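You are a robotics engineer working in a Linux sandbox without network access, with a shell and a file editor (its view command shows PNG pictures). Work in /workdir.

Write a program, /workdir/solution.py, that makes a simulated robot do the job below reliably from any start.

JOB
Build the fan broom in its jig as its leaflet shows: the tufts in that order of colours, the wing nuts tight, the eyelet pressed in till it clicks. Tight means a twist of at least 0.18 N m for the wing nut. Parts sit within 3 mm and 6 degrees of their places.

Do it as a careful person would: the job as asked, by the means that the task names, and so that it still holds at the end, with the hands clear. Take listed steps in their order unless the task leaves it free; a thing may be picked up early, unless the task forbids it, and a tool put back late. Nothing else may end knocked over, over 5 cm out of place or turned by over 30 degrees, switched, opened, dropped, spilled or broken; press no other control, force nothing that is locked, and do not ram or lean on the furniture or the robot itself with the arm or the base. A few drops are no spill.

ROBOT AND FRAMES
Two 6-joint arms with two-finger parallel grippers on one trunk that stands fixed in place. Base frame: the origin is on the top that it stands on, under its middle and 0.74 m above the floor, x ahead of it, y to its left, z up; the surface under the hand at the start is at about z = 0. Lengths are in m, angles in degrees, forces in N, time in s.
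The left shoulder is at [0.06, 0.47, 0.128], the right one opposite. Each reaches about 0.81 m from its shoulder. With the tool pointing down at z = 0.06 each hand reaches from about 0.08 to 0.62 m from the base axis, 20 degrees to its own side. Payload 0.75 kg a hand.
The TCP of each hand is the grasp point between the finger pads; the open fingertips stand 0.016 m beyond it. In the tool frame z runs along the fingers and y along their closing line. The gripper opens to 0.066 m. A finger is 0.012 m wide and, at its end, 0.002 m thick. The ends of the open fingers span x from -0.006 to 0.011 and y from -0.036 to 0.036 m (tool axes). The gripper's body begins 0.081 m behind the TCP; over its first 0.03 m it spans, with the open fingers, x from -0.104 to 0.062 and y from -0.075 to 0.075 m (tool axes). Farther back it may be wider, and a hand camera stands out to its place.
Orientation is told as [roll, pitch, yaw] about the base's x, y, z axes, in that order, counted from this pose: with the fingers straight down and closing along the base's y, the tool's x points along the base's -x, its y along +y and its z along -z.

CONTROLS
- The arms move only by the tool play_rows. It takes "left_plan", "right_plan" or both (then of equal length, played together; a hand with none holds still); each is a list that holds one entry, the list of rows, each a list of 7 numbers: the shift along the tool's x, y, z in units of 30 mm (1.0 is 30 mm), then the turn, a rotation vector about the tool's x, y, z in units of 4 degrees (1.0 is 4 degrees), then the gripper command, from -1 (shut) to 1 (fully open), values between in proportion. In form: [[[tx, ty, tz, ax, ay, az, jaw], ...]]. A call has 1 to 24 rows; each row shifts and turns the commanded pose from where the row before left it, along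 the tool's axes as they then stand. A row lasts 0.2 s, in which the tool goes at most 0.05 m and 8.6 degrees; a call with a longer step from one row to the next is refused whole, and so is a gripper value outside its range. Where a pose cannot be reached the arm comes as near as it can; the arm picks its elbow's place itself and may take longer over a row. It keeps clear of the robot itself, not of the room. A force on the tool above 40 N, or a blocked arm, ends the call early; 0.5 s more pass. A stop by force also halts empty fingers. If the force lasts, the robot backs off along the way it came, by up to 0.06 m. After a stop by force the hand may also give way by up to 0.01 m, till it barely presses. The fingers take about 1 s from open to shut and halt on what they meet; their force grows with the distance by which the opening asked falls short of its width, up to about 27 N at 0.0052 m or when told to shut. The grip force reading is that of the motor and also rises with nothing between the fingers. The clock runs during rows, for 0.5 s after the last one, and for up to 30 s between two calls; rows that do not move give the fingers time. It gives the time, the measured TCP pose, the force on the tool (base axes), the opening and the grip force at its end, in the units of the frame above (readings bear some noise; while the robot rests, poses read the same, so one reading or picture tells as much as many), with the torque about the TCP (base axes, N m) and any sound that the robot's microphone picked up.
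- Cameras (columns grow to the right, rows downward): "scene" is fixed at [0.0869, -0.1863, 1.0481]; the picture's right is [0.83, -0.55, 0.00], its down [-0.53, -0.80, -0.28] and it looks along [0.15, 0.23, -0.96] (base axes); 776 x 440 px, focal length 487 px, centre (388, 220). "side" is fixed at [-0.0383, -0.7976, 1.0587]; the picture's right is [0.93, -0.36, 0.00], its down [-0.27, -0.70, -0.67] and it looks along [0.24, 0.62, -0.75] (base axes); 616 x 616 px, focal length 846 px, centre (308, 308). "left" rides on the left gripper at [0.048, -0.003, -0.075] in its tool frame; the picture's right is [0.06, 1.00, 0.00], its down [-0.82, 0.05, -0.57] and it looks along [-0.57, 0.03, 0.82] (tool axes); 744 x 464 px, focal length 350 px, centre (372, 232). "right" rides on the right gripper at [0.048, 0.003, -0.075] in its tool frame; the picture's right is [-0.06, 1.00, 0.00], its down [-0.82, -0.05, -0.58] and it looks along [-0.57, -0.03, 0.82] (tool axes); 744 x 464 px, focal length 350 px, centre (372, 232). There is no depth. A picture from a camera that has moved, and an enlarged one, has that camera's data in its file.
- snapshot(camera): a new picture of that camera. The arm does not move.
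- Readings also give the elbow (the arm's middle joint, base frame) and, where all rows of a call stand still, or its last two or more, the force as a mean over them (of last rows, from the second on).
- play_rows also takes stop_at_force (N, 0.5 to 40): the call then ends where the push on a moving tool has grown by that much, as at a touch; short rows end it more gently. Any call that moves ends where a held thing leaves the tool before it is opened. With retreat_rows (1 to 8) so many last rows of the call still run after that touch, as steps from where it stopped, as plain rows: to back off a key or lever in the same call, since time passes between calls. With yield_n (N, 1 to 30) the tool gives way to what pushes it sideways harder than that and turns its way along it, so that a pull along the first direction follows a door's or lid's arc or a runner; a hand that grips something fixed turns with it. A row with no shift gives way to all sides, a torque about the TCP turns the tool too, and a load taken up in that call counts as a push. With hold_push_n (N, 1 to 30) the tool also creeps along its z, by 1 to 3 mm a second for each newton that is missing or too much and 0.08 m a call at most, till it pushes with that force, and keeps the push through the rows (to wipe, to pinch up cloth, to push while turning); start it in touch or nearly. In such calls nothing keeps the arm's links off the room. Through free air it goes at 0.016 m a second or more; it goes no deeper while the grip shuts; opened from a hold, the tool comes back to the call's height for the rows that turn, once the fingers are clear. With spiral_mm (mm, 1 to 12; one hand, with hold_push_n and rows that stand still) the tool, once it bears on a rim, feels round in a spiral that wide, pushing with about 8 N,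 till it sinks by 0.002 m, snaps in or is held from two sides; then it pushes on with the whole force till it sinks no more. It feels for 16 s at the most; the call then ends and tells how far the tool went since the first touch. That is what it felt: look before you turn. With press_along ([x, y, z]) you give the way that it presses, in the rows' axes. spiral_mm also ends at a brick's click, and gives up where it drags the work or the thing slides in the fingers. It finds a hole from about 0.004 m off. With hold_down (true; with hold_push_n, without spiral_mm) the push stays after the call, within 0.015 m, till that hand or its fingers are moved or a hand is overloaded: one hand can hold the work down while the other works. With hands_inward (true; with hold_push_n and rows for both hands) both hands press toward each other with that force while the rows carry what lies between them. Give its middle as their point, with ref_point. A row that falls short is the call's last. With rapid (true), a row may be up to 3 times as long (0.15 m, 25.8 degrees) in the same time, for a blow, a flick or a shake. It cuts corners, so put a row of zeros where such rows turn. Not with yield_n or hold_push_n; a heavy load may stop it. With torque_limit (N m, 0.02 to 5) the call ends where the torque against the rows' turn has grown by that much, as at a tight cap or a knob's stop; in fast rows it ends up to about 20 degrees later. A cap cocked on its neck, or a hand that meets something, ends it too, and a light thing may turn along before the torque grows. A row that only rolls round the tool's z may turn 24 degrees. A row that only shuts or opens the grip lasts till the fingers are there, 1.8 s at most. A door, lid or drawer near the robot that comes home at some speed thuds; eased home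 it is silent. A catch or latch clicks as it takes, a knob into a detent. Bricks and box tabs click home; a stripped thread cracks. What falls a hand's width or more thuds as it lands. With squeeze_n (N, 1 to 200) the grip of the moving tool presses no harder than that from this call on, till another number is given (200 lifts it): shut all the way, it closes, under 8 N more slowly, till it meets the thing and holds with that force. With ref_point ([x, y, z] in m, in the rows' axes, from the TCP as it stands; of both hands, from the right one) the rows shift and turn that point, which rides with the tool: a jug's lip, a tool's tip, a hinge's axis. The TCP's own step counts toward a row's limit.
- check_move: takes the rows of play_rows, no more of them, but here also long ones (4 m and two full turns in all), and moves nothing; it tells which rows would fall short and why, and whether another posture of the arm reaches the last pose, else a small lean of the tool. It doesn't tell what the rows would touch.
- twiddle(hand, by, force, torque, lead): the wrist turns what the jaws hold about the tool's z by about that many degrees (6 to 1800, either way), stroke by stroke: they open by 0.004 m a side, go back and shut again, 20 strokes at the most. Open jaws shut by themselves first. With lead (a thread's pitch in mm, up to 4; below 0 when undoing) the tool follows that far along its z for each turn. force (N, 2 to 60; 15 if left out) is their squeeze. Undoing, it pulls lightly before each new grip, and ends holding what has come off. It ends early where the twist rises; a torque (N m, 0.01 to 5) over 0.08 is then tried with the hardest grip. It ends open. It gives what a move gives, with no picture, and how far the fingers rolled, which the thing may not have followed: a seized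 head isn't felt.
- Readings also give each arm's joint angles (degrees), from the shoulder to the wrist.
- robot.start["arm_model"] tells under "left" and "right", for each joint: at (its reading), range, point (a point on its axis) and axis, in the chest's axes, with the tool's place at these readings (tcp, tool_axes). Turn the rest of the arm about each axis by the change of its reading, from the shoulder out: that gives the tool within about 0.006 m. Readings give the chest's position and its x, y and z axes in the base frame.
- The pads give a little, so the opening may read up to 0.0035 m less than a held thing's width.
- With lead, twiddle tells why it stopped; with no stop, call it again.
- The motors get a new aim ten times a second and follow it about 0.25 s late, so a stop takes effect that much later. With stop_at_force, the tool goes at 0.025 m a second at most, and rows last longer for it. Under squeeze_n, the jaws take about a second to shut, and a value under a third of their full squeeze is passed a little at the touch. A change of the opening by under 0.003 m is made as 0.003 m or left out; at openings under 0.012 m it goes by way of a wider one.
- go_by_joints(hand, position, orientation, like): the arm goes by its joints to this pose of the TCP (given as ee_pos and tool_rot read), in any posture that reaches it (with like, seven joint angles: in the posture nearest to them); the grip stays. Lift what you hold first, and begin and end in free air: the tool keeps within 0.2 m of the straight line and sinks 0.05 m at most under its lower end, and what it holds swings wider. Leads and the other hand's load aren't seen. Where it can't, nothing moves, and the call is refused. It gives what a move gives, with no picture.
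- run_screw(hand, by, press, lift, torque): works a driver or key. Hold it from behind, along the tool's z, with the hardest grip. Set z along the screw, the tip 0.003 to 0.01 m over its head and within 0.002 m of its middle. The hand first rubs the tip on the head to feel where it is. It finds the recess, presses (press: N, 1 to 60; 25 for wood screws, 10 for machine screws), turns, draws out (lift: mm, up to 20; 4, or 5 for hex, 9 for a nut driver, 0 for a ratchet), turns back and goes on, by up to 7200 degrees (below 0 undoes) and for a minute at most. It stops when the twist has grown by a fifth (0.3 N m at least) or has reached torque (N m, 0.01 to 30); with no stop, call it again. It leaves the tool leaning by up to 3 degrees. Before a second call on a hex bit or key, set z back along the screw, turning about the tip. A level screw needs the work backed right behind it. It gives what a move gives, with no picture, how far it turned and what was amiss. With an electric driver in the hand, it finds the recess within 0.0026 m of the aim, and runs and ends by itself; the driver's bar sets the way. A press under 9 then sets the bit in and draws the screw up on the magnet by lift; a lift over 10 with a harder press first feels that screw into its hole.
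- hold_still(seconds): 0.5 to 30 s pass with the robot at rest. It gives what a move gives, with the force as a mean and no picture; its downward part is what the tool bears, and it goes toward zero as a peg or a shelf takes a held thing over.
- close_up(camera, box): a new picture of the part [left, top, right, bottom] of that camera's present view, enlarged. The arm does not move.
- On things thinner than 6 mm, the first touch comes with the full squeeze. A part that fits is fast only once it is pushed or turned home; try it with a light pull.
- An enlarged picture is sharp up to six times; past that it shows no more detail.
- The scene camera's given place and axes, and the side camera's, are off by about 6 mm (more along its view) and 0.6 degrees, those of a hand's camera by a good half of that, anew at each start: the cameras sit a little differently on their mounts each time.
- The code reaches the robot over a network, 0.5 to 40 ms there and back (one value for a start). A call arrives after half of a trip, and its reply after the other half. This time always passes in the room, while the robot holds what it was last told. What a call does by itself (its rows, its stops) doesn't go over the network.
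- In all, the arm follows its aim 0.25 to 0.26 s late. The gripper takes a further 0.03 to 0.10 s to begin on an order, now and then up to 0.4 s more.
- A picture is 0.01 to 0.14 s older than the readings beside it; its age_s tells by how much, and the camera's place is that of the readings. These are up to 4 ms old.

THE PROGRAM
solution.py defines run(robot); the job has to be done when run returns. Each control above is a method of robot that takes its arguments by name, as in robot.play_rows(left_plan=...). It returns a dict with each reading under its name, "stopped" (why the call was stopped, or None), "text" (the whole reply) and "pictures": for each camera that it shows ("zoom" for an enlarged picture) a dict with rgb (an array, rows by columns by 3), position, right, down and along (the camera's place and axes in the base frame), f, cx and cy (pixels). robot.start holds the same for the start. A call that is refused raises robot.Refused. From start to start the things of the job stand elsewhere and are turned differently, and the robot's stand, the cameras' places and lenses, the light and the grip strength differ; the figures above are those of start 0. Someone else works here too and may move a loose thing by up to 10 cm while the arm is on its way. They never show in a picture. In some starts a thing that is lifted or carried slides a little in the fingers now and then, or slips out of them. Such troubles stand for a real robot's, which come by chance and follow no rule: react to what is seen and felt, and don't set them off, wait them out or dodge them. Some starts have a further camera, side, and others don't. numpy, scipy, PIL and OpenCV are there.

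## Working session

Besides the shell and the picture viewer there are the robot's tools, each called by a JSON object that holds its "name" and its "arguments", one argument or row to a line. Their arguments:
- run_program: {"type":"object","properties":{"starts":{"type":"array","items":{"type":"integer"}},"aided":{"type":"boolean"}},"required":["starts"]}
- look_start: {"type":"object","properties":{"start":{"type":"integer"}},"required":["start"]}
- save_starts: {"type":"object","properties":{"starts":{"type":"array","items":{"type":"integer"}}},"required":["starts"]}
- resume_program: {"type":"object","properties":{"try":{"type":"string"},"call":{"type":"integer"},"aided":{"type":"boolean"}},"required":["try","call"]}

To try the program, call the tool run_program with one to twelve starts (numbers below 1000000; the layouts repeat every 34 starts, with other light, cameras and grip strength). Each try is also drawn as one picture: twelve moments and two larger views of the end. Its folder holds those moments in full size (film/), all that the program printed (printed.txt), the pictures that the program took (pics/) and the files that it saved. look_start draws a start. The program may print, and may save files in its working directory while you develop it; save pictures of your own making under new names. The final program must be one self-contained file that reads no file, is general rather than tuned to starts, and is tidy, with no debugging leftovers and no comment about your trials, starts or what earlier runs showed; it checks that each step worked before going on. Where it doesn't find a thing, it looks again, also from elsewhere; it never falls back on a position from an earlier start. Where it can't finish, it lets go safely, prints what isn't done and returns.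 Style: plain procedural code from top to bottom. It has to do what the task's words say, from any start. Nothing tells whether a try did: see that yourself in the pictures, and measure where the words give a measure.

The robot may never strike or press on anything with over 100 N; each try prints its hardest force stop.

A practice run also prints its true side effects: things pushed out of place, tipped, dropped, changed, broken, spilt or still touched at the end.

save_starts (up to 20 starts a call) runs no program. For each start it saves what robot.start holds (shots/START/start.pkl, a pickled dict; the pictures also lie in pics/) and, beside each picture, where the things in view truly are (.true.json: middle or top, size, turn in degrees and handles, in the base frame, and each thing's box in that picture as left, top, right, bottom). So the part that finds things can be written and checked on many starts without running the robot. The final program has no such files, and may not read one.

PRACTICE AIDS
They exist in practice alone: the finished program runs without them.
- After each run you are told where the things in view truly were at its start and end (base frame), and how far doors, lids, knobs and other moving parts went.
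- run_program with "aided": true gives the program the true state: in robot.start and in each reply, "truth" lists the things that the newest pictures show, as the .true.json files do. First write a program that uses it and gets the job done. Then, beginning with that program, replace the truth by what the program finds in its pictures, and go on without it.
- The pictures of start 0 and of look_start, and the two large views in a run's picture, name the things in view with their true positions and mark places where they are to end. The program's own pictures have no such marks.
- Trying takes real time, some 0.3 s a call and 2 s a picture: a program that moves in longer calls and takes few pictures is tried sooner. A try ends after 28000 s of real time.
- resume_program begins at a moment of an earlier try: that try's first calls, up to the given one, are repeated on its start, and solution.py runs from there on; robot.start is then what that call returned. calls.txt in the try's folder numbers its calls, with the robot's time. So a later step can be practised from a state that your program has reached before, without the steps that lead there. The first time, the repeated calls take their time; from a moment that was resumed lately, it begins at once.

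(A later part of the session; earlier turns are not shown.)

{"name": "run_program", "arguments": {
  "starts": [238,239,241,244,246,249,252,255,257,259,262,267],
  "aided": false
}}

```text
start 238: the program ran to its end; ended at 2289 s after 2184 calls; force stops 0; side effects: none; picture: runs/062_start238/film.png
truly, at the start (base frame, m): green bound tuft middle [0.311, 0.245, 0.007], turned 174.0 degrees; red bound tuft middle [0.452, 0.36, 0.007], turned -94.0 degrees; yellow bound tuft middle [0.131, 0.218, 0.007], turned 93.0 degrees; blue bound tuft middle [0.389, 0.374, 0.007], turned -90.0 degrees; yellow bound tuft middle [0.545, 0.387, 0.007], turned -101.0 degrees; red bound tuft middle [0.277, 0.397, 0.007], turned -91.0 degrees; green bound tuft middle [0.335, 0.374, 0.007], turned -90.0 degrees; clamp bar middle [0.251, -0.31, 0.005], turned -88.0 degrees; washer middle [0.46, -0.105, 0.013], turned -90.0 degrees; washer middle [0.46, -0.16, 0.013], turned -90.0 degrees; washer middle [0.459, -0.205, 0.013], turned -94.0 degrees; wing nut middle [0.135, 0.074, 0.007], turned 103.0 degrees; wing nut middle [0.411, -0.309, 0.007], turned -142.0 degrees; wing nut middle [0.189, -0.013, 0.007], turned 151.0 degrees; hanging eyelet middle [0.316, -0.199, 0.011], turned 12.0 degrees; broom stock middle [0.335, -0.025, 0.033], turned -90.0 degrees
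truly, at the end (base frame, m): green bound tuft middle [0.44, 0.107, 0.027], turned -125.0 degrees; red bound tuft middle [0.263, 0.125, 0.027], turned -65.0 degrees; yellow bound tuft middle [0.372, 0.136, 0.027], turned -101.0 degrees; blue bound tuft middle [0.336, 0.14, 0.027], turned -90.0 degrees; yellow bound tuft middle [0.298, 0.136, 0.027], turned -77.0 degrees; red bound tuft middle [0.408, 0.124, 0.027], turned -114.0 degrees; green bound tuft middle [0.23, 0.106, 0.027], turned -53.0 degrees; clamp bar middle [0.336, 0.049, 0.038], turned -91.0 degrees; washer middle [0.336, 0.045, 0.044], turned -96.0 degrees; washer middle [0.419, 0.037, 0.044], turned 51.0 degrees; washer middle [0.254, 0.038, 0.044], turned 172.0 degrees; wing nut middle [0.418, 0.037, 0.055], turned -87.0 degrees; wing nut middle [0.336, 0.045, 0.055], turned 126.0 degrees; wing nut middle [0.253, 0.038, 0.055], turned -53.0 degrees; hanging eyelet middle [0.334, -0.123, 0.029], turned 67.0 degrees; top flange middle [0.325, -0.64, 0.009], turned -90.0 degrees
The broom is built.

start 239: the program ran to its end; ended at 1939 s after 2775 calls; force stops 0; side effects: none; picture: runs/062_start239/film.png
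truly, at the start (base frame, m): green bound tuft middle [0.145, -0.019, 0.007], turned 112.0 degrees; red bound tuft middle [0.442, 0.343, 0.007], turned -90.0 degrees; yellow bound tuft middle [0.048, 0.223, 0.007], turned 96.0 degrees; blue bound tuft middle [0.389, 0.374, 0.007], turned -90.0 degrees; yellow bound tuft middle [0.557, 0.45, 0.007], turned -139.0 degrees; red bound tuft middle [0.152, 0.232, 0.007], turned 120.0 degrees; green bound tuft middle [0.25, 0.317, 0.007], turned -90.0 degrees; clamp bar middle [0.331, -0.403, 0.005], turned -138.0 degrees; washer middle [0.46, -0.105, 0.013], turned -90.0 degrees; washer middle [0.46, -0.16, 0.013], turned -90.0 degrees; washer middle [0.461, -0.199, 0.013], turned -88.0 degrees; wing nut middle [0.17, -0.174, 0.007], turned -84.0 degrees; wing nut middle [0.345, -0.171, 0.007], turned -161.0 degrees; wing nut middle [0.034, -0.109, 0.007], turned -168.0 degrees; hanging eyelet middle [0.558, -0.199, 0.011], turned -141.0 degrees; broom stock middle [0.335, -0.025, 0.033], turned -90.0 degrees
truly, at the end (base frame, m): green bound tuft middle [0.44, 0.106, 0.027], turned -125.0 degrees; red bound tuft middle [0.409, 0.123, 0.027], turned -114.0 degrees; yellow bound tuft middle [0.373, 0.136, 0.027], turned -101.0 degrees; blue bound tuft middle [0.336, 0.14, 0.027], turned -90.0 degrees; yellow bound tuft middle [0.298, 0.136, 0.027], turned -77.0 degrees; red bound tuft middle [0.262, 0.124, 0.027], turned -65.0 degrees; green bound tuft middle [0.231, 0.106, 0.027], turned -53.0 degrees; clamp bar middle [0.337, 0.048, 0.038], turned -91.0 degrees; washer middle [0.419, 0.037, 0.044], turned -100.0 degrees; washer middle [0.254, 0.039, 0.044], turned 173.0 degrees; washer middle [0.336, 0.045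, 0.044], turned -100.0 degrees; wing nut middle [0.336, 0.044, 0.055], turned 9.0 degrees; wing nut middle [0.418, 0.036, 0.055], turned 62.0 degrees; wing nut middle [0.253, 0.038, 0.055], turned 7.0 degrees; hanging eyelet middle [0.334, -0.124, 0.029], turned 21.0 degrees; top flange middle [0.325, -0.64, 0.009], turned -90.0 degrees
The broom is built.

start 241: the program ran to its end; ended at 2377 s after 2187 calls; force stops 1, the hardest at 45 N; side effects: none; picture: runs/062_start241/film.png
truly, at the start (base frame, m): green bound tuft middle [0.281, 0.274, 0.007], turned -90.0 degrees; red bound tuft middle [0.399, 0.271, 0.007], turned -97.0 degrees; yellow bound tuft middle [0.093, -0.085, 0.007], turned 86.0 degrees; blue bound tuft middle [0.325, 0.134, 0.007], turned 12.0 degrees; yellow bound tuft middle [0.576, 0.371, 0.007], turned -90.0 degrees; red bound tuft middle [0.107, 0.233, 0.007], turned -78.0 degrees; green bound tuft middle [0.207, 0.293, 0.007], turned -97.0 degrees; clamp bar middle [0.341, -0.495, 0.005], turned 106.0 degrees; washer middle [0.46, -0.205, 0.013], turned -90.0 degrees; washer middle [0.462, -0.264, 0.013], turned -94.0 degrees; washer middle [0.46, -0.315, 0.013], turned -90.0 degrees; wing nut middle [0.419, -0.38, 0.007], turned -62.0 degrees; wing nut middle [0.164, -0.124, 0.007], turned -119.0 degrees; wing nut middle [0.013, -0.256, 0.007], turned 100.0 degrees; hanging eyelet middle [0.24, -0.314, 0.011], turned -49.0 degrees; broom stock middle [0.335, -0.125, 0.033], turned -90.0 degrees
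truly, at the end (base frame, m): green bound tuft middle [0.231, 0.006, 0.027], turned -53.0 degrees; red bound tuft middle [0.263, 0.024, 0.027], turned -65.0 degrees; yellow bound tuft middle [0.374, 0.036, 0.027], turned -102.0 degrees; blue bound tuft middle [0.335, 0.04, 0.027], turned -89.0 degrees; yellow bound tuft middle [0.298, 0.036, 0.027], turned -77.0 degrees; red bound tuft middle [0.409, 0.024, 0.027], turned -114.0 degrees; green bound tuft middle [0.442, 0.005, 0.027], turned -126.0 degrees; clamp bar middle [0.336, -0.053, 0.038], turned -91.0 degrees; washer middle [0.254, -0.061, 0.044], turned -113.0 degrees; washer middle [0.336, -0.055, 0.044], turned -103.0 degrees; wing nut middle [0.253, -0.062, 0.055], turned -164.0 degrees; wing nut middle [0.336, -0.056, 0.055], turned 2.0 degrees; wing nut middle [0.419, -0.064, 0.055], turned 172.0 degrees; hanging eyelet middle [0.334, -0.224, 0.029], turned -80.0 degrees; top flange middle [0.325, -0.74, 0.009], turned -90.0 degrees; small raffia spool middle [0.42, -0.8, 0.025], turned -90.0 degrees
The broom is built.

start 244: the program ran to its end; ended at 3677 s after 2792 calls; force stops 0; side effects: none; picture: runs/062_start244/film.png
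truly, at the start (base frame, m): green bound tuft middle [0.357, 0.245, 0.007], turned -70.0 degrees; red bound tuft middle [0.504, 0.261, 0.007], turned 98.0 degrees; yellow bound tuft middle [0.191, 0.349, 0.007], turned -107.0 degrees; blue bound tuft middle [0.439, 0.324, 0.007], turned -90.0 degrees; yellow bound tuft middle [0.637, 0.382, 0.007], turned -44.0 degrees; red bound tuft middle [0.139, -0.059, 0.007], turned 135.0 degrees; green bound tuft middle [0.094, 0.118, 0.007], turned -12.0 degrees; clamp bar middle [0.361, -0.425, 0.005], turned -141.0 degrees; washer middle [0.51, -0.155, 0.013], turned -90.0 degrees; washer middle [0.51, -0.21, 0.013], turned -90.0 degrees; washer middle [0.51, -0.265, 0.013], turned -90.0 degrees; wing nut middle [0.275, -0.278, 0.007], turned -54.0 degrees; wing nut middle [0.248, 0.126, 0.007], turned 140.0 degrees; wing nut middle [0.151, -0.321, 0.007], turned 160.0 degrees; hanging eyelet middle [0.354, -0.24, 0.011], turned -128.0 degrees; broom stock middle [0.385, -0.075, 0.033], turned -90.0 degrees
truly, at the end (base frame, m): green bound tuft middle [0.49, 0.056, 0.027], turned -125.0 degrees; red bound tuft middle [0.313, 0.074, 0.027], turned -65.0 degrees; yellow bound tuft middle [0.348, 0.086, 0.027], turned -77.0 degrees; blue bound tuft middle [0.385, 0.09, 0.027], turned -89.0 degrees; yellow bound tuft middle [0.423, 0.086, 0.027], turned -102.0 degrees; red bound tuft middle [0.458, 0.075, 0.027], turned -113.0 degrees; green bound tuft middle [0.28, 0.056, 0.027], turned -53.0 degrees; clamp bar middle [0.386, -0.002, 0.038], turned -90.0 degrees; washer middle [0.304, -0.012, 0.044], turned -160.0 degrees; washer middle [0.468, -0.013, 0.044], turned -114.0 degrees; washer middle [0.386, -0.005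, 0.044], turned -1.0 degrees; wing nut middle [0.303, -0.012, 0.055], turned -150.0 degrees; wing nut middle [0.468, -0.013, 0.055], turned -170.0 degrees; wing nut middle [0.386, -0.006, 0.055], turned -157.0 degrees; hanging eyelet middle [0.385, -0.174, 0.029], turned -122.0 degrees; top flange middle [0.375, -0.69, 0.009], turned -90.0 degrees
The broom is built.

start 246: the program ran to its end; ended at 1978 s after 1980 calls; force stops 1, the hardest at 45 N; side effects: none; picture: runs/062_start246/film.png
truly, at the start (base frame, m): green bound tuft middle [0.135, 0.081, 0.007], turned 62.0 degrees; red bound tuft middle [0.443, 0.274, 0.007], turned -90.0 degrees; yellow bound tuft middle [0.15, 0.321, 0.007], turned 90.0 degrees; blue bound tuft middle [0.361, 0.325, 0.007], turned -74.0 degrees; yellow bound tuft middle [0.566, 0.254, 0.007], turned -94.0 degrees; red bound tuft middle [0.413, 0.14, 0.007], turned -5.0 degrees; green bound tuft middle [0.259, 0.251, 0.007], turned -106.0 degrees; clamp bar middle [0.288, -0.45, 0.005], turned -50.0 degrees; washer middle [0.46, -0.205, 0.013], turned -90.0 degrees; washer middle [0.46, -0.26, 0.013], turned -90.0 degrees; washer middle [0.463, -0.309, 0.013], turned -89.0 degrees; wing nut middle [0.061, -0.111, 0.007], turned 177.0 degrees; wing nut middle [0.189, -0.095, 0.007], turned -177.0 degrees; wing nut middle [0.194, -0.227, 0.007], turned -87.0 degrees; hanging eyelet middle [0.139, -0.126, 0.011], turned 72.0 degrees; broom stock middle [0.335, -0.125, 0.033], turned -90.0 degrees
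truly, at the end (base frame, m): green bound tuft middle [0.232, 0.006, 0.027], turned -54.0 degrees; red bound tuft middle [0.409, 0.024, 0.027], turned -114.0 degrees; yellow bound tuft middle [0.299, 0.035, 0.027], turned -78.0 degrees; blue bound tuft middle [0.336, 0.04, 0.027], turned -89.0 degrees; yellow bound tuft middle [0.373, 0.036, 0.027], turned -102.0 degrees; red bound tuft middle [0.263, 0.024, 0.027], turned -65.0 degrees; green bound tuft middle [0.442, 0.005, 0.027], turned -127.0 degrees; clamp bar middle [0.336, -0.053, 0.038], turned -90.0 degrees; washer middle [0.254, -0.062, 0.044], turned -135.0 degrees; washer middle [0.336, -0.055, 0.044], turned -44.0 degrees; washer middle [0.419, -0.063, 0.044], turned -37.0 degrees; wing nut middle [0.336, -0.056, 0.055], turned 117.0 degrees; wing nut middle [0.254, -0.062, 0.055], turned -93.0 degrees; wing nut middle [0.419, -0.064, 0.055], turned -178.0 degrees; hanging eyelet middle [0.334, -0.224, 0.029], turned 113.0 degrees; top flange middle [0.325, -0.74, 0.009], turned -90.0 degrees
The broom is built.

start 249: the program ran to its end; ended at 2061 s after 1883 calls; force stops 0; side effects: none; picture: runs/062_start249/film.png
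truly, at the start (base frame, m): green bound tuft middle [0.284, 0.243, 0.007], turned -90.0 degrees; red bound tuft middle [0.392, 0.189, 0.007], turned 132.0 degrees; yellow bound tuft middle [0.171, 0.286, 0.007], turned -92.0 degrees; blue bound tuft middle [0.057, 0.175, 0.007], turned 54.0 degrees; yellow bound tuft middle [0.578, 0.338, 0.007], turned 6.0 degrees; red bound tuft middle [0.226, 0.267, 0.007], turned -89.0 degrees; green bound tuft middle [0.187, -0.144, 0.007], turned 93.0 degrees; clamp bar middle [0.271, -0.377, 0.005], turned 177.0 degrees; washer middle [0.46, -0.205, 0.013], turned -90.0 degrees; washer middle [0.463, -0.249, 0.013], turned -93.0 degrees; washer middle [0.462, -0.3, 0.013], turned -94.0 degrees; wing nut middle [0.209, 0.089, 0.007], turned 138.0 degrees; wing nut middle [0.366, -0.279, 0.007], turned 173.0 degrees; wing nut middle [0.12, -0.267, 0.007], turned -101.0 degrees; hanging eyelet middle [0.401, -0.428, 0.011], turned -120.0 degrees; broom stock middle [0.335, -0.125, 0.033], turned -90.0 degrees
truly, at the end (base frame, m): green bound tuft middle [0.233, 0.005, 0.027], turned -55.0 degrees; red bound tuft middle [0.265, 0.023, 0.027], turned -67.0 degrees; yellow bound tuft middle [0.374, 0.034, 0.027], turned -103.0 degrees; blue bound tuft middle [0.337, 0.039, 0.027], turned -90.0 degrees; yellow bound tuft middle [0.3, 0.034, 0.027], turned -78.0 degrees; red bound tuft middle [0.411, 0.023, 0.027], turned -115.0 degrees; green bound tuft middle [0.441, 0.004, 0.027], turned -126.0 degrees; clamp bar middle [0.337, -0.054, 0.038], turned -90.0 degrees; washer middle [0.337, -0.056, 0.044], turned -34.0 degrees; washer middle [0.419, -0.064, 0.044], turned -1.0 degrees; washer middle [0.254, -0.063, 0.044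], turned 22.0 degrees; wing nut middle [0.253, -0.063, 0.055], turned -168.0 degrees; wing nut middle [0.419, -0.065, 0.055], turned 166.0 degrees; wing nut middle [0.336, -0.057, 0.055], turned -71.0 degrees; hanging eyelet middle [0.334, -0.225, 0.029], turned -155.0 degrees; top flange middle [0.325, -0.74, 0.009], turned -90.0 degrees
The broom is built.

start 252: the program ran to its end; ended at 1887 s after 1895 calls; force stops 1, the hardest at 45 N; side effects: none; picture: runs/062_start252/film.png
truly, at the start (base frame, m): green bound tuft middle [0.281, 0.324, 0.007], turned -90.0 degrees; red bound tuft middle [0.418, 0.304, 0.007], turned -76.0 degrees; yellow bound tuft middle [0.023, 0.142, 0.007], turned -61.0 degrees; blue bound tuft middle [0.62, 0.399, 0.007], turned -84.0 degrees; yellow bound tuft middle [0.376, 0.171, 0.007], turned -178.0 degrees; red bound tuft middle [0.148, 0.318, 0.007], turned -100.0 degrees; green bound tuft middle [0.34, 0.305, 0.007], turned -89.0 degrees; clamp bar middle [0.067, -0.153, 0.005], turned -63.0 degrees; washer middle [0.46, -0.155, 0.013], turned -90.0 degrees; washer middle [0.462, -0.194, 0.013], turned -87.0 degrees; washer middle [0.461, -0.249, 0.013], turned -84.0 degrees; wing nut middle [0.341, -0.227, 0.007], turned 136.0 degrees; wing nut middle [0.15, 0.029, 0.007], turned -130.0 degrees; wing nut middle [0.293, -0.466, 0.007], turned 92.0 degrees; hanging eyelet middle [0.534, -0.295, 0.011], turned -178.0 degrees; broom stock middle [0.335, -0.075, 0.033], turned -90.0 degrees
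truly, at the end (base frame, m): green bound tuft middle [0.441, 0.055, 0.027], turned -126.0 degrees; red bound tuft middle [0.263, 0.073, 0.027], turned -66.0 degrees; yellow bound tuft middle [0.372, 0.085, 0.027], turned -101.0 degrees; blue bound tuft middle [0.335, 0.09, 0.027], turned -89.0 degrees; yellow bound tuft middle [0.298, 0.085, 0.027], turned -77.0 degrees; red bound tuft middle [0.408, 0.074, 0.027], turned -113.0 degrees; green bound tuft middle [0.23, 0.055, 0.027], turned -53.0 degrees; clamp bar middle [0.336, -0.002, 0.038], turned -90.0 degrees; washer middle [0.336, -0.007, 0.044], turned -13.0 degrees; washer middle [0.418, -0.014, 0.044], turned -7.0 degrees; washer middle [0.254, -0.013, 0.044], turned -89.0 degrees; wing nut middle [0.418, -0.014, 0.055], turned -161.0 degrees; wing nut middle [0.253, -0.014, 0.055], turned -111.0 degrees; wing nut middle [0.336, -0.006, 0.055], turned -130.0 degrees; hanging eyelet middle [0.336, -0.174, 0.029], turned -74.0 degrees; top flange middle [0.325, -0.69, 0.009], turned -90.0 degrees
The broom is built.

start 255: the program ran to its end; ended at 2342 s after 2132 calls; force stops 0; side effects: none; picture: runs/062_start255/film.png
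truly, at the start (base frame, m): green bound tuft middle [0.412, 0.13, 0.007], turned 161.0 degrees; red bound tuft middle [0.5, 0.275, 0.007], turned -91.0 degrees; yellow bound tuft middle [0.194, -0.142, 0.007], turned 88.0 degrees; blue bound tuft middle [0.439, 0.274, 0.007], turned -90.0 degrees; yellow bound tuft middle [0.623, 0.274, 0.007], turned -21.0 degrees; red bound tuft middle [0.177, 0.225, 0.007], turned -6.0 degrees; green bound tuft middle [0.341, 0.276, 0.007], turned -121.0 degrees; clamp bar middle [0.312, -0.466, 0.005], turned -86.0 degrees; washer middle [0.51, -0.205, 0.013], turned -90.0 degrees; washer middle [0.51, -0.25, 0.013], turned -89.0 degrees; washer middle [0.51, -0.315, 0.013], turned -90.0 degrees; wing nut middle [0.108, 0.032, 0.007], turned 5.0 degrees; wing nut middle [0.115, -0.236, 0.007], turned 36.0 degrees; wing nut middle [0.271, -0.312, 0.007], turned -31.0 degrees; hanging eyelet middle [0.434, -0.382, 0.011], turned -109.0 degrees; broom stock middle [0.385, -0.125, 0.033], turned -90.0 degrees
truly, at the end (base frame, m): green bound tuft middle [0.489, 0.006, 0.027], turned -125.0 degrees; red bound tuft middle [0.459, 0.024, 0.027], turned -115.0 degrees; yellow bound tuft middle [0.422, 0.035, 0.027], turned -102.0 degrees; blue bound tuft middle [0.385, 0.04, 0.027], turned -90.0 degrees; yellow bound tuft middle [0.348, 0.035, 0.027], turned -78.0 degrees; red bound tuft middle [0.311, 0.023, 0.027], turned -64.0 degrees; green bound tuft middle [0.28, 0.005, 0.027], turned -53.0 degrees; clamp bar middle [0.385, -0.053, 0.038], turned -90.0 degrees; washer middle [0.303, -0.062, 0.044], turned -134.0 degrees; washer middle [0.468, -0.063, 0.044], turned -8.0 degrees; washer middle [0.386, -0.056, 0.044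], turned 173.0 degrees; wing nut middle [0.385, -0.056, 0.055], turned -22.0 degrees; wing nut middle [0.303, -0.063, 0.055], turned 144.0 degrees; wing nut middle [0.468, -0.063, 0.055], turned 175.0 degrees; hanging eyelet middle [0.386, -0.224, 0.029], turned -109.0 degrees; top flange middle [0.375, -0.74, 0.009], turned -90.0 degrees
The broom is built.

start 257: the program ran to its end; ended at 2061 s after 2141 calls; force stops 0; side effects: none; picture: runs/062_start257/film.png
truly, at the start (base frame, m): green bound tuft middle [0.259, 0.401, 0.007], turned -94.0 degrees; red bound tuft middle [0.481, 0.352, 0.007], turned -67.0 degrees; yellow bound tuft middle [0.004, 0.236, 0.007], turned 62.0 degrees; blue bound tuft middle [0.389, 0.374, 0.007], turned -90.0 degrees; yellow bound tuft middle [0.623, 0.323, 0.007], turned -123.0 degrees; red bound tuft middle [0.218, 0.227, 0.007], turned 21.0 degrees; green bound tuft middle [0.323, 0.414, 0.007], turned -90.0 degrees; clamp bar middle [0.123, -0.289, 0.005], turned 14.0 degrees; washer middle [0.46, -0.105, 0.013], turned -90.0 degrees; washer middle [0.46, -0.16, 0.013], turned -90.0 degrees; washer middle [0.46, -0.215, 0.013], turned -90.0 degrees; wing nut middle [0.175, 0.05, 0.007], turned 89.0 degrees; wing nut middle [0.181, -0.096, 0.007], turned -60.0 degrees; wing nut middle [0.223, -0.223, 0.007], turned 110.0 degrees; hanging eyelet middle [0.303, -0.19, 0.011], turned 6.0 degrees; top flange middle [0.325, -0.64, 0.009], turned -90.0 degrees
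truly, at the end (base frame, m): green bound tuft middle [0.231, 0.106, 0.027], turned -53.0 degrees; red bound tuft middle [0.408, 0.124, 0.027], turned -113.0 degrees; yellow bound tuft middle [0.298, 0.136, 0.027], turned -77.0 degrees; blue bound tuft middle [0.336, 0.14, 0.027], turned -90.0 degrees; yellow bound tuft middle [0.373, 0.136, 0.027], turned -102.0 degrees; red bound tuft middle [0.264, 0.124, 0.027], turned -66.0 degrees; green bound tuft middle [0.44, 0.107, 0.027], turned -125.0 degrees; clamp bar middle [0.336, 0.049, 0.038], turned -91.0 degrees; washer middle [0.337, 0.045, 0.044], turned -108.0 degrees; washer middle [0.419, 0.037, 0.044], turned 47.0 degrees; washer middle [0.254, 0.038, 0.044], turned 137.0 degrees; wing nut middle [0.418, 0.036, 0.055], turned -86.0 degrees; wing nut middle [0.253, 0.038, 0.055], turned 26.0 degrees; wing nut middle [0.336, 0.045, 0.055], turned -160.0 degrees; hanging eyelet middle [0.334, -0.123, 0.029], turned -39.0 degrees; top flange middle [0.325, -0.64, 0.009], turned -90.0 degrees
The broom is built.

start 259: the program ran to its end; ended at 1996 s after 1684 calls; force stops 0; side effects: none; picture: runs/062_start259/film.png
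truly, at the start (base frame, m): green bound tuft middle [0.387, 0.137, 0.007], turned 178.0 degrees; red bound tuft middle [0.474, 0.281, 0.007], turned -90.0 degrees; yellow bound tuft middle [0.17, 0.278, 0.007], turned -69.0 degrees; blue bound tuft middle [0.153, 0.017, 0.007], turned -75.0 degrees; yellow bound tuft middle [0.562, 0.259, 0.007], turned -85.0 degrees; red bound tuft middle [0.296, 0.259, 0.007], turned -87.0 degrees; green bound tuft middle [0.382, 0.298, 0.007], turned -86.0 degrees; clamp bar middle [0.302, -0.418, 0.005], turned 128.0 degrees; washer middle [0.51, -0.205, 0.013], turned -90.0 degrees; washer middle [0.51, -0.26, 0.013], turned -90.0 degrees; washer middle [0.51, -0.315, 0.013], turned -90.0 degrees; wing nut middle [0.468, -0.325, 0.007], turned 72.0 degrees; wing nut middle [0.543, -0.109, 0.007], turned 10.0 degrees; wing nut middle [0.229, -0.268, 0.007], turned -35.0 degrees; hanging eyelet middle [0.241, -0.117, 0.011], turned 97.0 degrees; broom stock middle [0.385, -0.125, 0.033], turned -90.0 degrees
truly, at the end (base frame, m): green bound tuft middle [0.281, 0.006, 0.027], turned -53.0 degrees; red bound tuft middle [0.314, 0.024, 0.027], turned -66.0 degrees; yellow bound tuft middle [0.424, 0.036, 0.027], turned -103.0 degrees; blue bound tuft middle [0.386, 0.04, 0.027], turned -90.0 degrees; yellow bound tuft middle [0.348, 0.035, 0.027], turned -77.0 degrees; red bound tuft middle [0.46, 0.024, 0.027], turned -115.0 degrees; green bound tuft middle [0.491, 0.006, 0.027], turned -126.0 degrees; clamp bar middle [0.386, -0.052, 0.038], turned -91.0 degrees; washer middle [0.387, -0.055, 0.044], turned -123.0 degrees; washer middle [0.304, -0.061, 0.044], turned -124.0 degrees; washer middle [0.469, -0.064,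 0.044], turned -107.0 degrees; wing nut middle [0.386, -0.056, 0.055], turned -83.0 degrees; wing nut middle [0.469, -0.064, 0.055], turned 175.0 degrees; wing nut middle [0.303, -0.062, 0.055], turned 31.0 degrees; hanging eyelet middle [0.384, -0.224, 0.029], turned 96.0 degrees; top flange middle [0.375, -0.74, 0.009], turned -90.0 degrees
The broom is built.

start 262: the program ran to its end; ended at 2249 s after 2159 calls; force stops 0; side effects: none; picture: runs/062_start262/film.png
truly, at the start (base frame, m): green bound tuft middle [0.253, 0.372, 0.007], turned -83.0 degrees; red bound tuft middle [0.457, 0.179, 0.007], turned -167.0 degrees; yellow bound tuft middle [0.085, 0.315, 0.007], turned -168.0 degrees; blue bound tuft middle [0.455, 0.351, 0.007], turned -96.0 degrees; yellow bound tuft middle [0.607, 0.356, 0.007], turned -179.0 degrees; red bound tuft middle [0.122, 0.056, 0.007], turned 91.0 degrees; green bound tuft middle [0.358, 0.334, 0.007], turned -118.0 degrees; clamp bar middle [0.187, -0.311, 0.005], turned -125.0 degrees; washer middle [0.51, -0.155, 0.013], turned -90.0 degrees; washer middle [0.511, -0.206, 0.013], turned -86.0 degrees; washer middle [0.51, -0.265, 0.013], turned -90.0 degrees; wing nut middle [0.191, -0.107, 0.007], turned 131.0 degrees; wing nut middle [0.222, -0.04, 0.007], turned -19.0 degrees; wing nut middle [0.141, -0.167, 0.007], turned 72.0 degrees; hanging eyelet middle [0.545, 0.049, 0.011], turned -64.0 degrees; broom stock middle [0.385, -0.075, 0.033], turned -90.0 degrees
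truly, at the end (base frame, m): green bound tuft middle [0.491, 0.054, 0.027], turned -127.0 degrees; red bound tuft middle [0.313, 0.075, 0.027], turned -67.0 degrees; yellow bound tuft middle [0.423, 0.085, 0.027], turned -102.0 degrees; blue bound tuft middle [0.385, 0.09, 0.027], turned -90.0 degrees; yellow bound tuft middle [0.348, 0.085, 0.027], turned -77.0 degrees; red bound tuft middle [0.459, 0.073, 0.027], turned -115.0 degrees; green bound tuft middle [0.281, 0.057, 0.027], turned -55.0 degrees; clamp bar middle [0.386, -0.002, 0.038], turned -90.0 degrees; washer middle [0.386, -0.006, 0.044], turned -138.0 degrees; washer middle [0.468, -0.013, 0.044], turned -104.0 degrees; washer middle [0.304, -0.012, 0.044], turned -122.0 degrees; wing nut middle [0.468, -0.014, 0.055], turned -22.0 degrees; wing nut middle [0.303, -0.013, 0.055], turned 14.0 degrees; wing nut middle [0.386, -0.006, 0.055], turned 22.0 degrees; hanging eyelet middle [0.385, -0.174, 0.029], turned -77.0 degrees; top flange middle [0.375, -0.69, 0.009], turned -90.0 degrees
The broom is built.

start 267: the program ran to its end; ended at 2523 s after 2481 calls; force stops 0; side effects: none; picture: runs/062_start267/film.png
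truly, at the start (base frame, m): green bound tuft middle [0.331, 0.424, 0.007], turned -90.0 degrees; red bound tuft middle [0.511, 0.531, 0.007], turned -76.0 degrees; yellow bound tuft middle [0.045, 0.22, 0.007], turned 113.0 degrees; blue bound tuft middle [0.502, 0.339, 0.007], turned -80.0 degrees; yellow bound tuft middle [0.615, 0.435, 0.007], turned -80.0 degrees; red bound tuft middle [0.186, 0.356, 0.007], turned -97.0 degrees; green bound tuft middle [0.418, 0.392, 0.007], turned -97.0 degrees; clamp bar middle [0.439, -0.374, 0.005], turned 5.0 degrees; washer middle [0.51, -0.055, 0.013], turned -90.0 degrees; washer middle [0.507, -0.114, 0.013], turned -94.0 degrees; washer middle [0.51, -0.165, 0.013], turned -90.0 degrees; wing nut middle [0.211, 0.207, 0.007], turned -144.0 degrees; wing nut middle [0.285, -0.148, 0.007], turned -4.0 degrees; wing nut middle [0.076, -0.065, 0.007], turned -86.0 degrees; hanging eyelet middle [0.139, -0.053, 0.011], turned 153.0 degrees; top flange middle [0.375, -0.59, 0.009], turned -90.0 degrees
truly, at the end (base frame, m): green bound tuft middle [0.49, 0.157, 0.027], turned -125.0 degrees; red bound tuft middle [0.313, 0.175, 0.027], turned -66.0 degrees; yellow bound tuft middle [0.348, 0.186, 0.027], turned -77.0 degrees; blue bound tuft middle [0.385, 0.19, 0.027], turned -89.0 degrees; yellow bound tuft middle [0.422, 0.186, 0.027], turned -101.0 degrees; red bound tuft middle [0.458, 0.174, 0.027], turned -113.0 degrees; green bound tuft middle [0.281, 0.157, 0.027], turned -54.0 degrees; clamp bar middle [0.386, 0.098, 0.038], turned -91.0 degrees; washer middle [0.469, 0.087, 0.044], turned -105.0 degrees; washer middle [0.387, 0.095, 0.044], turned -107.0 degrees; washer middle [0.304, 0.088, 0.044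], turned -114.0 degrees; wing nut middle [0.386, 0.095, 0.055], turned 57.0 degrees; wing nut middle [0.303, 0.088, 0.055], turned 23.0 degrees; wing nut middle [0.468, 0.086, 0.055], turned -71.0 degrees; hanging eyelet middle [0.384, -0.073, 0.029], turned 39.0 degrees; top flange middle [0.375, -0.59, 0.009], turned -90.0 degrees
The broom is built.
```

```bash
cd /workdir; cat dev/endcheck.py; ls runs/062_start241 runs/062_start241/film; cat runs/062_start241/printed.txt; ls runs/062_start241/pics | wc -l; tail -5 runs/062_start241/calls.txt; cat src/[a-z]_*.py | diff - solution.py && echo same
```

```text
import numpy as np,sys
from scipy.optimize import least_squares
def polar(r,a): return np.array([r*np.sin(np.radians(a)),r*np.cos(np.radians(a))])
STUDS=[polar(112,47.7),polar(83,0),polar(112,-47.7)]
def R(a): a=np.radians(a); return np.array([[np.cos(a),-np.sin(a)],[np.sin(a),np.cos(a)]])
for line in sys.stdin:
    if not line.strip(): continue
    st,o,t,c,n,e=[np.array(p.split(),float) for p in line.split('|')]
    t,n=t.reshape(-1,2)-o,n.reshape(-1,2)-o; e=e-o; c=c-o
    ref=[min(STUDS,key=lambda s:np.linalg.norm(s-p)) for p in n]+[np.array([0,-85])]; got=list(n)+[e]
    x=least_squares(lambda x:np.ravel([R(x[2])@r+x[:2]-g for r,g in zip(ref,got)]),np.zeros(3)).x
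    out=[]
    for p in sorted(t.tolist()):
        q=R(-x[2])@(np.array(p)-x[:2]); k=round(np.degrees(np.arctan2(*q))/12); d=R(12*k)@q-(0,178); out.append('%4.1f,%4.1f'%tuple(d))
    print(int(st[0]),'stock',x.round(1),'clamp',(R(-x[2])@(c-x[:2])-(0,86.5)).round(1),' | '.join(out))
runs/062_start241:
calls.txt
film
film.png
pics
printed.txt
solution.py

runs/062_start241/film:
00_0s.png
01_67s.png
02_116s.png
03_226s.png
04_429s.png
05_635s.png
06_782s.png
07_1067s.png
08_1460s.png
09_1889s.png
10_2096s.png
11_2377s.png
The broom is built.
724
2183 2369.6 s snapshot
2184 2371.8 s hold_still
2185 2371.8 s close_up
2186 2375.8 s play_rows
2187 2376.5 s go_by_joints
same
```

View /workdir/runs/062_start241/film.png

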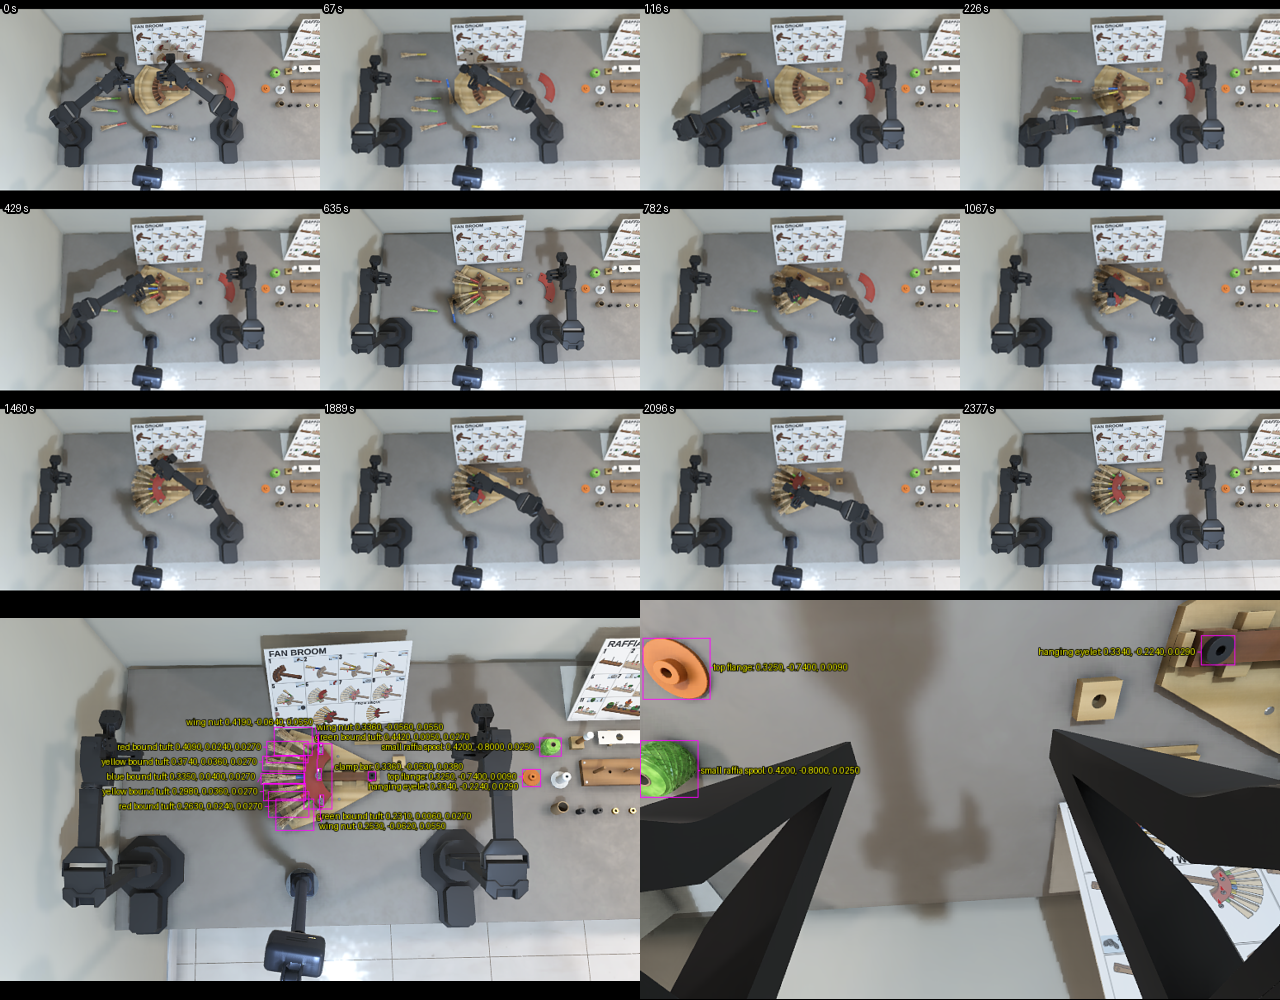

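```bash
cd /workdir; python3 dev/endcheck.py <<'EOF'
238|335 -40|440 107 263 125 372 136 336 140 298 136 408 124 230 106|336 49|418 37 336 45 253 38|334 -123
239|335 -40|440 106 409 123 373 136 336 140 298 136 262 124 231 106|337 48|336 44 418 36 253 38|334 -124
241|335 -140|231 6 263 24 374 36 335 40 298 36 409 24 442 5|336 -53|253 -62 336 -56 419 -64|334 -224
244|385 -90|490 56 313 74 348 86 385 90 423 86 458 75 280 56|386 -2|303 -12 468 -13 386 -6|385 -174
246|335 -140|232 6 409 24 299 35 336 40 373 36 263 24 442 5|336 -53|336 -56 254 -62 419 -64|334 -224
249|335 -140|233 5 265 23 374 34 337 39 300 34 411 23 441 4|337 -54|253 -63 419 -65 336 -57|334 -225
252|335 -90|441 55 263 73 372 85 335 90 298 85 408 74 230 55|336 -2|418 -14 253 -14 336 -6|336 -174
255|385 -140|489 6 459 24 422 35 385 40 348 35 311 23 280 5|385 -53|385 -56 303 -63 468 -63|386 -224
257|335 -40|231 106 408 124 298 136 336 140 373 136 264 124 440 107|336 49|418 36 253 38 336 45|334 -123
259|385 -140|281 6 314 24 424 36 386 40 348 35 460 24 491 6|386 -52|386 -56 469 -64 303 -62|384 -224
262|385 -90|491 54 313 75 423 85 385 90 348 85 459 73 281 57|386 -2|468 -14 303 -13 386 -6|385 -174
267|385 10|490 157 313 175 348 186 385 190 422 186 458 174 281 157|386 98|386 95 303 88 468 86|384 -73
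EOF
ls runs/062_start241/pics | tail -24; cat runs/062_start241/pics/$(ls runs/062_start241/pics | grep json | tail -1)
for s in 238 239 241 244 246 249 252 255 257 259 262 267; do echo $s $(awk '{print $4}' runs/062_start$s/calls.txt | sort | uniq -c | tr '\n' ' ') fixed: $(ls runs/062_start$s/pics | grep -E "(scene|side).png" | tr '\n' ' '); done
```

```text
238 stock [-0.1  2.1 -0.5] clamp [0.3 0.4] -1.8, 0.1 | -1.0, 0.1 | -1.5,-0.2 | -0.5,-0.1 | -1.4,-0.2 | -0.6,-0.3 | -1.7, 1.0
239 stock [-0.2  1.3 -0.6] clamp [1.2 0.2] -0.9, 0.1 | -2.3, 0.2 | -1.7, 0.5 | -0.8, 0.7 | -1.0, 0.8 |  0.0,-0.1 | -1.9, 0.9
241 stock [ 0.   1.3 -0.7] clamp [-0.1 -0.8] -1.3, 0.2 | -1.8,-0.1 | -2.1, 0.6 | -2.2, 0.7 | -0.4, 1.0 | -0.8, 0.7 | -0.1, 1.1
244 stock [ 0.3  1.6 -0.3] clamp [ 0.3 -0.1] -1.2, 0.8 | -0.9,-0.2 | -1.1, 0.4 | -1.2, 0.4 | -0.3, 0.5 | -1.0, 0.9 | -1.1, 0.4
246 stock [ 0.3  1.3 -0.8] clamp [-0.4 -0.8] -0.9,-0.3 | -2.2,-0.0 | -1.7,-0.6 | -1.6, 0.7 | -1.8, 0.7 | -1.2, 0.6 | -0.5, 1.0
249 stock [ 0.   0.3 -0.7] clamp [ 0.9 -0.8]  0.3,-0.9 |  0.0,-0.9 | -0.3,-0.8 | -0.2, 0.7 | -0.2, 0.0 |  1.0, 1.5 | -0.9, 0.5
252 stock [0.8 0.8 0.1] clamp [0.3 0.7] -0.6, 0.8 | -0.3,-0.2 | -0.5, 0.2 | -0.6, 1.2 | -0.6,-0.1 | -0.2, 0.5 |  0.6, 0.5
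255 stock [0.6 1.3 0.1] clamp [-0.4 -0.8] -0.5, 0.3 | -1.9, 0.1 | -0.2,-0.3 | -0.1, 0.7 | -0.1,-0.5 |  1.3, 0.5 | -0.9,-0.2
257 stock [-0.2  1.8 -0.6] clamp [0.2 0.7] -1.2,-0.3 | -0.7,-1.0 | -1.8, 0.0 | -0.8, 0.2 | -0.9, 0.3 | -1.1,-0.1 | -2.2, 1.3
259 stock [ 0.   1.3 -0.7] clamp [-0.1  0.2] -1.3, 0.2 | -0.9,-0.5 | -2.3,-0.4 | -1.2, 0.7 | -0.4, 1.0 |  0.1, 1.1 | -1.5, 1.3
262 stock [ 0.3  1.1 -0.3] clamp [0.3 0.4]  0.5, 1.4 | -0.3, 1.2 | -1.2,-0.1 | -1.2, 0.9 | -0.2,-0.0 |  0.6,-0.1 |  0.6,-0.2
267 stock [-0.2  1.8 -0.6] clamp [ 0.2 -0.3] -0.6, 0.5 | -1.2, 0.3 | -1.8, 0.0 | -1.8, 0.2 | -1.8, 0.1 | -1.1,-0.1 | -2.2, 1.3
942_right.json
942_right.png
944_zoom.json
944_zoom.png
950_left.json
950_left.png
954_left.json
954_left.png
959_zoom.json
959_zoom.png
965_zoom.json
965_zoom.png
968_zoom.json
968_zoom.png
976_zoom.json
976_zoom.png
980_zoom.json
980_zoom.png
982_right.json
982_right.png
990_zoom.json
990_zoom.png
997_zoom.json
997_zoom.png
{"position": [0.2562, 0.0382, 0.1202], "right": [0.9314, 0.3637, 0.0184], "down": [0.2801, -0.7478, 0.602], "along": [0.2326, -0.5555, -0.7983], "f": 494.1, "cx": 389.6, "cy": 288.5, "age_s": 0.04}238 376 check_move 268 close_up 129 go_by_joints 359 hold_still 936 play_rows 116 snapshot fixed: 000_scene.png 000_side.png 013_scene.png 014_side.png 059_scene.png 080_side.png
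239 1221 check_move 176 close_up 111 go_by_joints 254 hold_still 924 play_rows 89 snapshot fixed: 000_scene.png 000_side.png 013_scene.png 014_side.png 059_scene.png
241 228 check_move 222 close_up 163 go_by_joints 343 hold_still 1095 play_rows 136 snapshot fixed: 000_scene.png 000_side.png 013_scene.png 014_side.png 062_scene.png 076_side.png 783_scene.png
244 527 check_move 370 close_up 213 go_by_joints 451 hold_still 1050 play_rows 181 snapshot fixed: 000_scene.png 000_side.png 013_scene.png 014_side.png 062_scene.png 076_side.png 1186_scene.png 1240_scene.png 1249_side.png 1293_scene.png 1302_side.png 1904_scene.png 1913_side.png 2437_scene.png 2446_side.png
246 404 check_move 182 close_up 110 go_by_joints 258 hold_still 939 play_rows 87 snapshot fixed: 000_scene.png 000_side.png 013_scene.png 014_side.png 062_scene.png
249 260 check_move 187 close_up 117 go_by_joints 270 hold_still 951 play_rows 98 snapshot fixed: 000_scene.png 000_side.png 012_scene.png 013_side.png 061_scene.png 076_side.png
252 362 check_move 180 close_up 109 go_by_joints 257 hold_still 895 play_rows 92 snapshot fixed: 000_scene.png 000_side.png 013_scene.png 014_side.png 060_scene.png 074_side.png
255 337 check_move 194 close_up 137 go_by_joints 287 hold_still 1068 play_rows 109 snapshot fixed: 000_scene.png 000_side.png 013_scene.png 014_side.png 062_scene.png 077_side.png
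257 511 check_move 182 close_up 123 go_by_joints 274 hold_still 945 play_rows 106 snapshot fixed: 000_scene.png 000_side.png 012_scene.png 013_side.png 058_scene.png
259 56 check_move 198 close_up 112 go_by_joints 274 hold_still 952 play_rows 92 snapshot fixed: 000_scene.png 000_side.png 013_scene.png 014_side.png 062_scene.png 078_side.png
262 369 check_move 180 close_up 134 go_by_joints 302 hold_still 1039 play_rows 135 snapshot fixed: 000_scene.png 000_side.png 012_scene.png 013_side.png 061_scene.png 073_side.png
267 488 check_move 222 close_up 176 go_by_joints 361 hold_still 1076 play_rows 158 snapshot fixed: 000_scene.png 000_side.png 012_scene.png 013_side.png 061_scene.png
```

```bash
cd /workdir; cat > dev/sheet.py <<'EOF'
import sys,glob,os,cv2,numpy as np
# sheet.py OUT WIDTH COLS  dir:from:to[:step] ...
out,w,cols=sys.argv[1],int(sys.argv[2]),int(sys.argv[3]); ims=[]
for a in sys.argv[4:]:
    d,lo,hi,*st=a.split(':')
    F=sorted((int(os.path.basename(f).split('_')[0]),f) for f in glob.glob(f'/workdir/runs/{d}/pics/*.png'))
    F=F[int(lo):(int(hi) or None)] if int(lo)<0 else [x for x in F if int(lo)<=x[0]<=int(hi)]
    for n,f in F[::int(st[0]) if st else 1]:
        im=cv2.resize(cv2.imread(f),(w,int(w*.62)),interpolation=cv2.INTER_AREA)
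        t=d[-3:]+' '+os.path.basename(f)[:-4]
        cv2.putText(im,t,(2,11),0,.38,(0,0,0),3); cv2.putText(im,t,(2,11),0,.38,(0,255,255),1); ims.append(im)
while len(ims)%cols: ims.append(np.zeros_like(ims[0]))
cv2.imwrite(out,np.vstack([np.hstack(ims[i:i+cols]) for i in range(0,len(ims),cols)])); print(len(ims))
EOF
python3 dev/sheet.py viz/end62.png 400 4 $(for s in 238 239 241 244 246 249 252 255 257 259 262 267; do echo 062_start$s:-1:0; done)
python3 dev/sheet.py viz/s244a.png 200 8 062_start244:1020:1420
python3 dev/sheet.py viz/s241a.png 200 8 062_start241:640:900
```

```text
12
144
56
```

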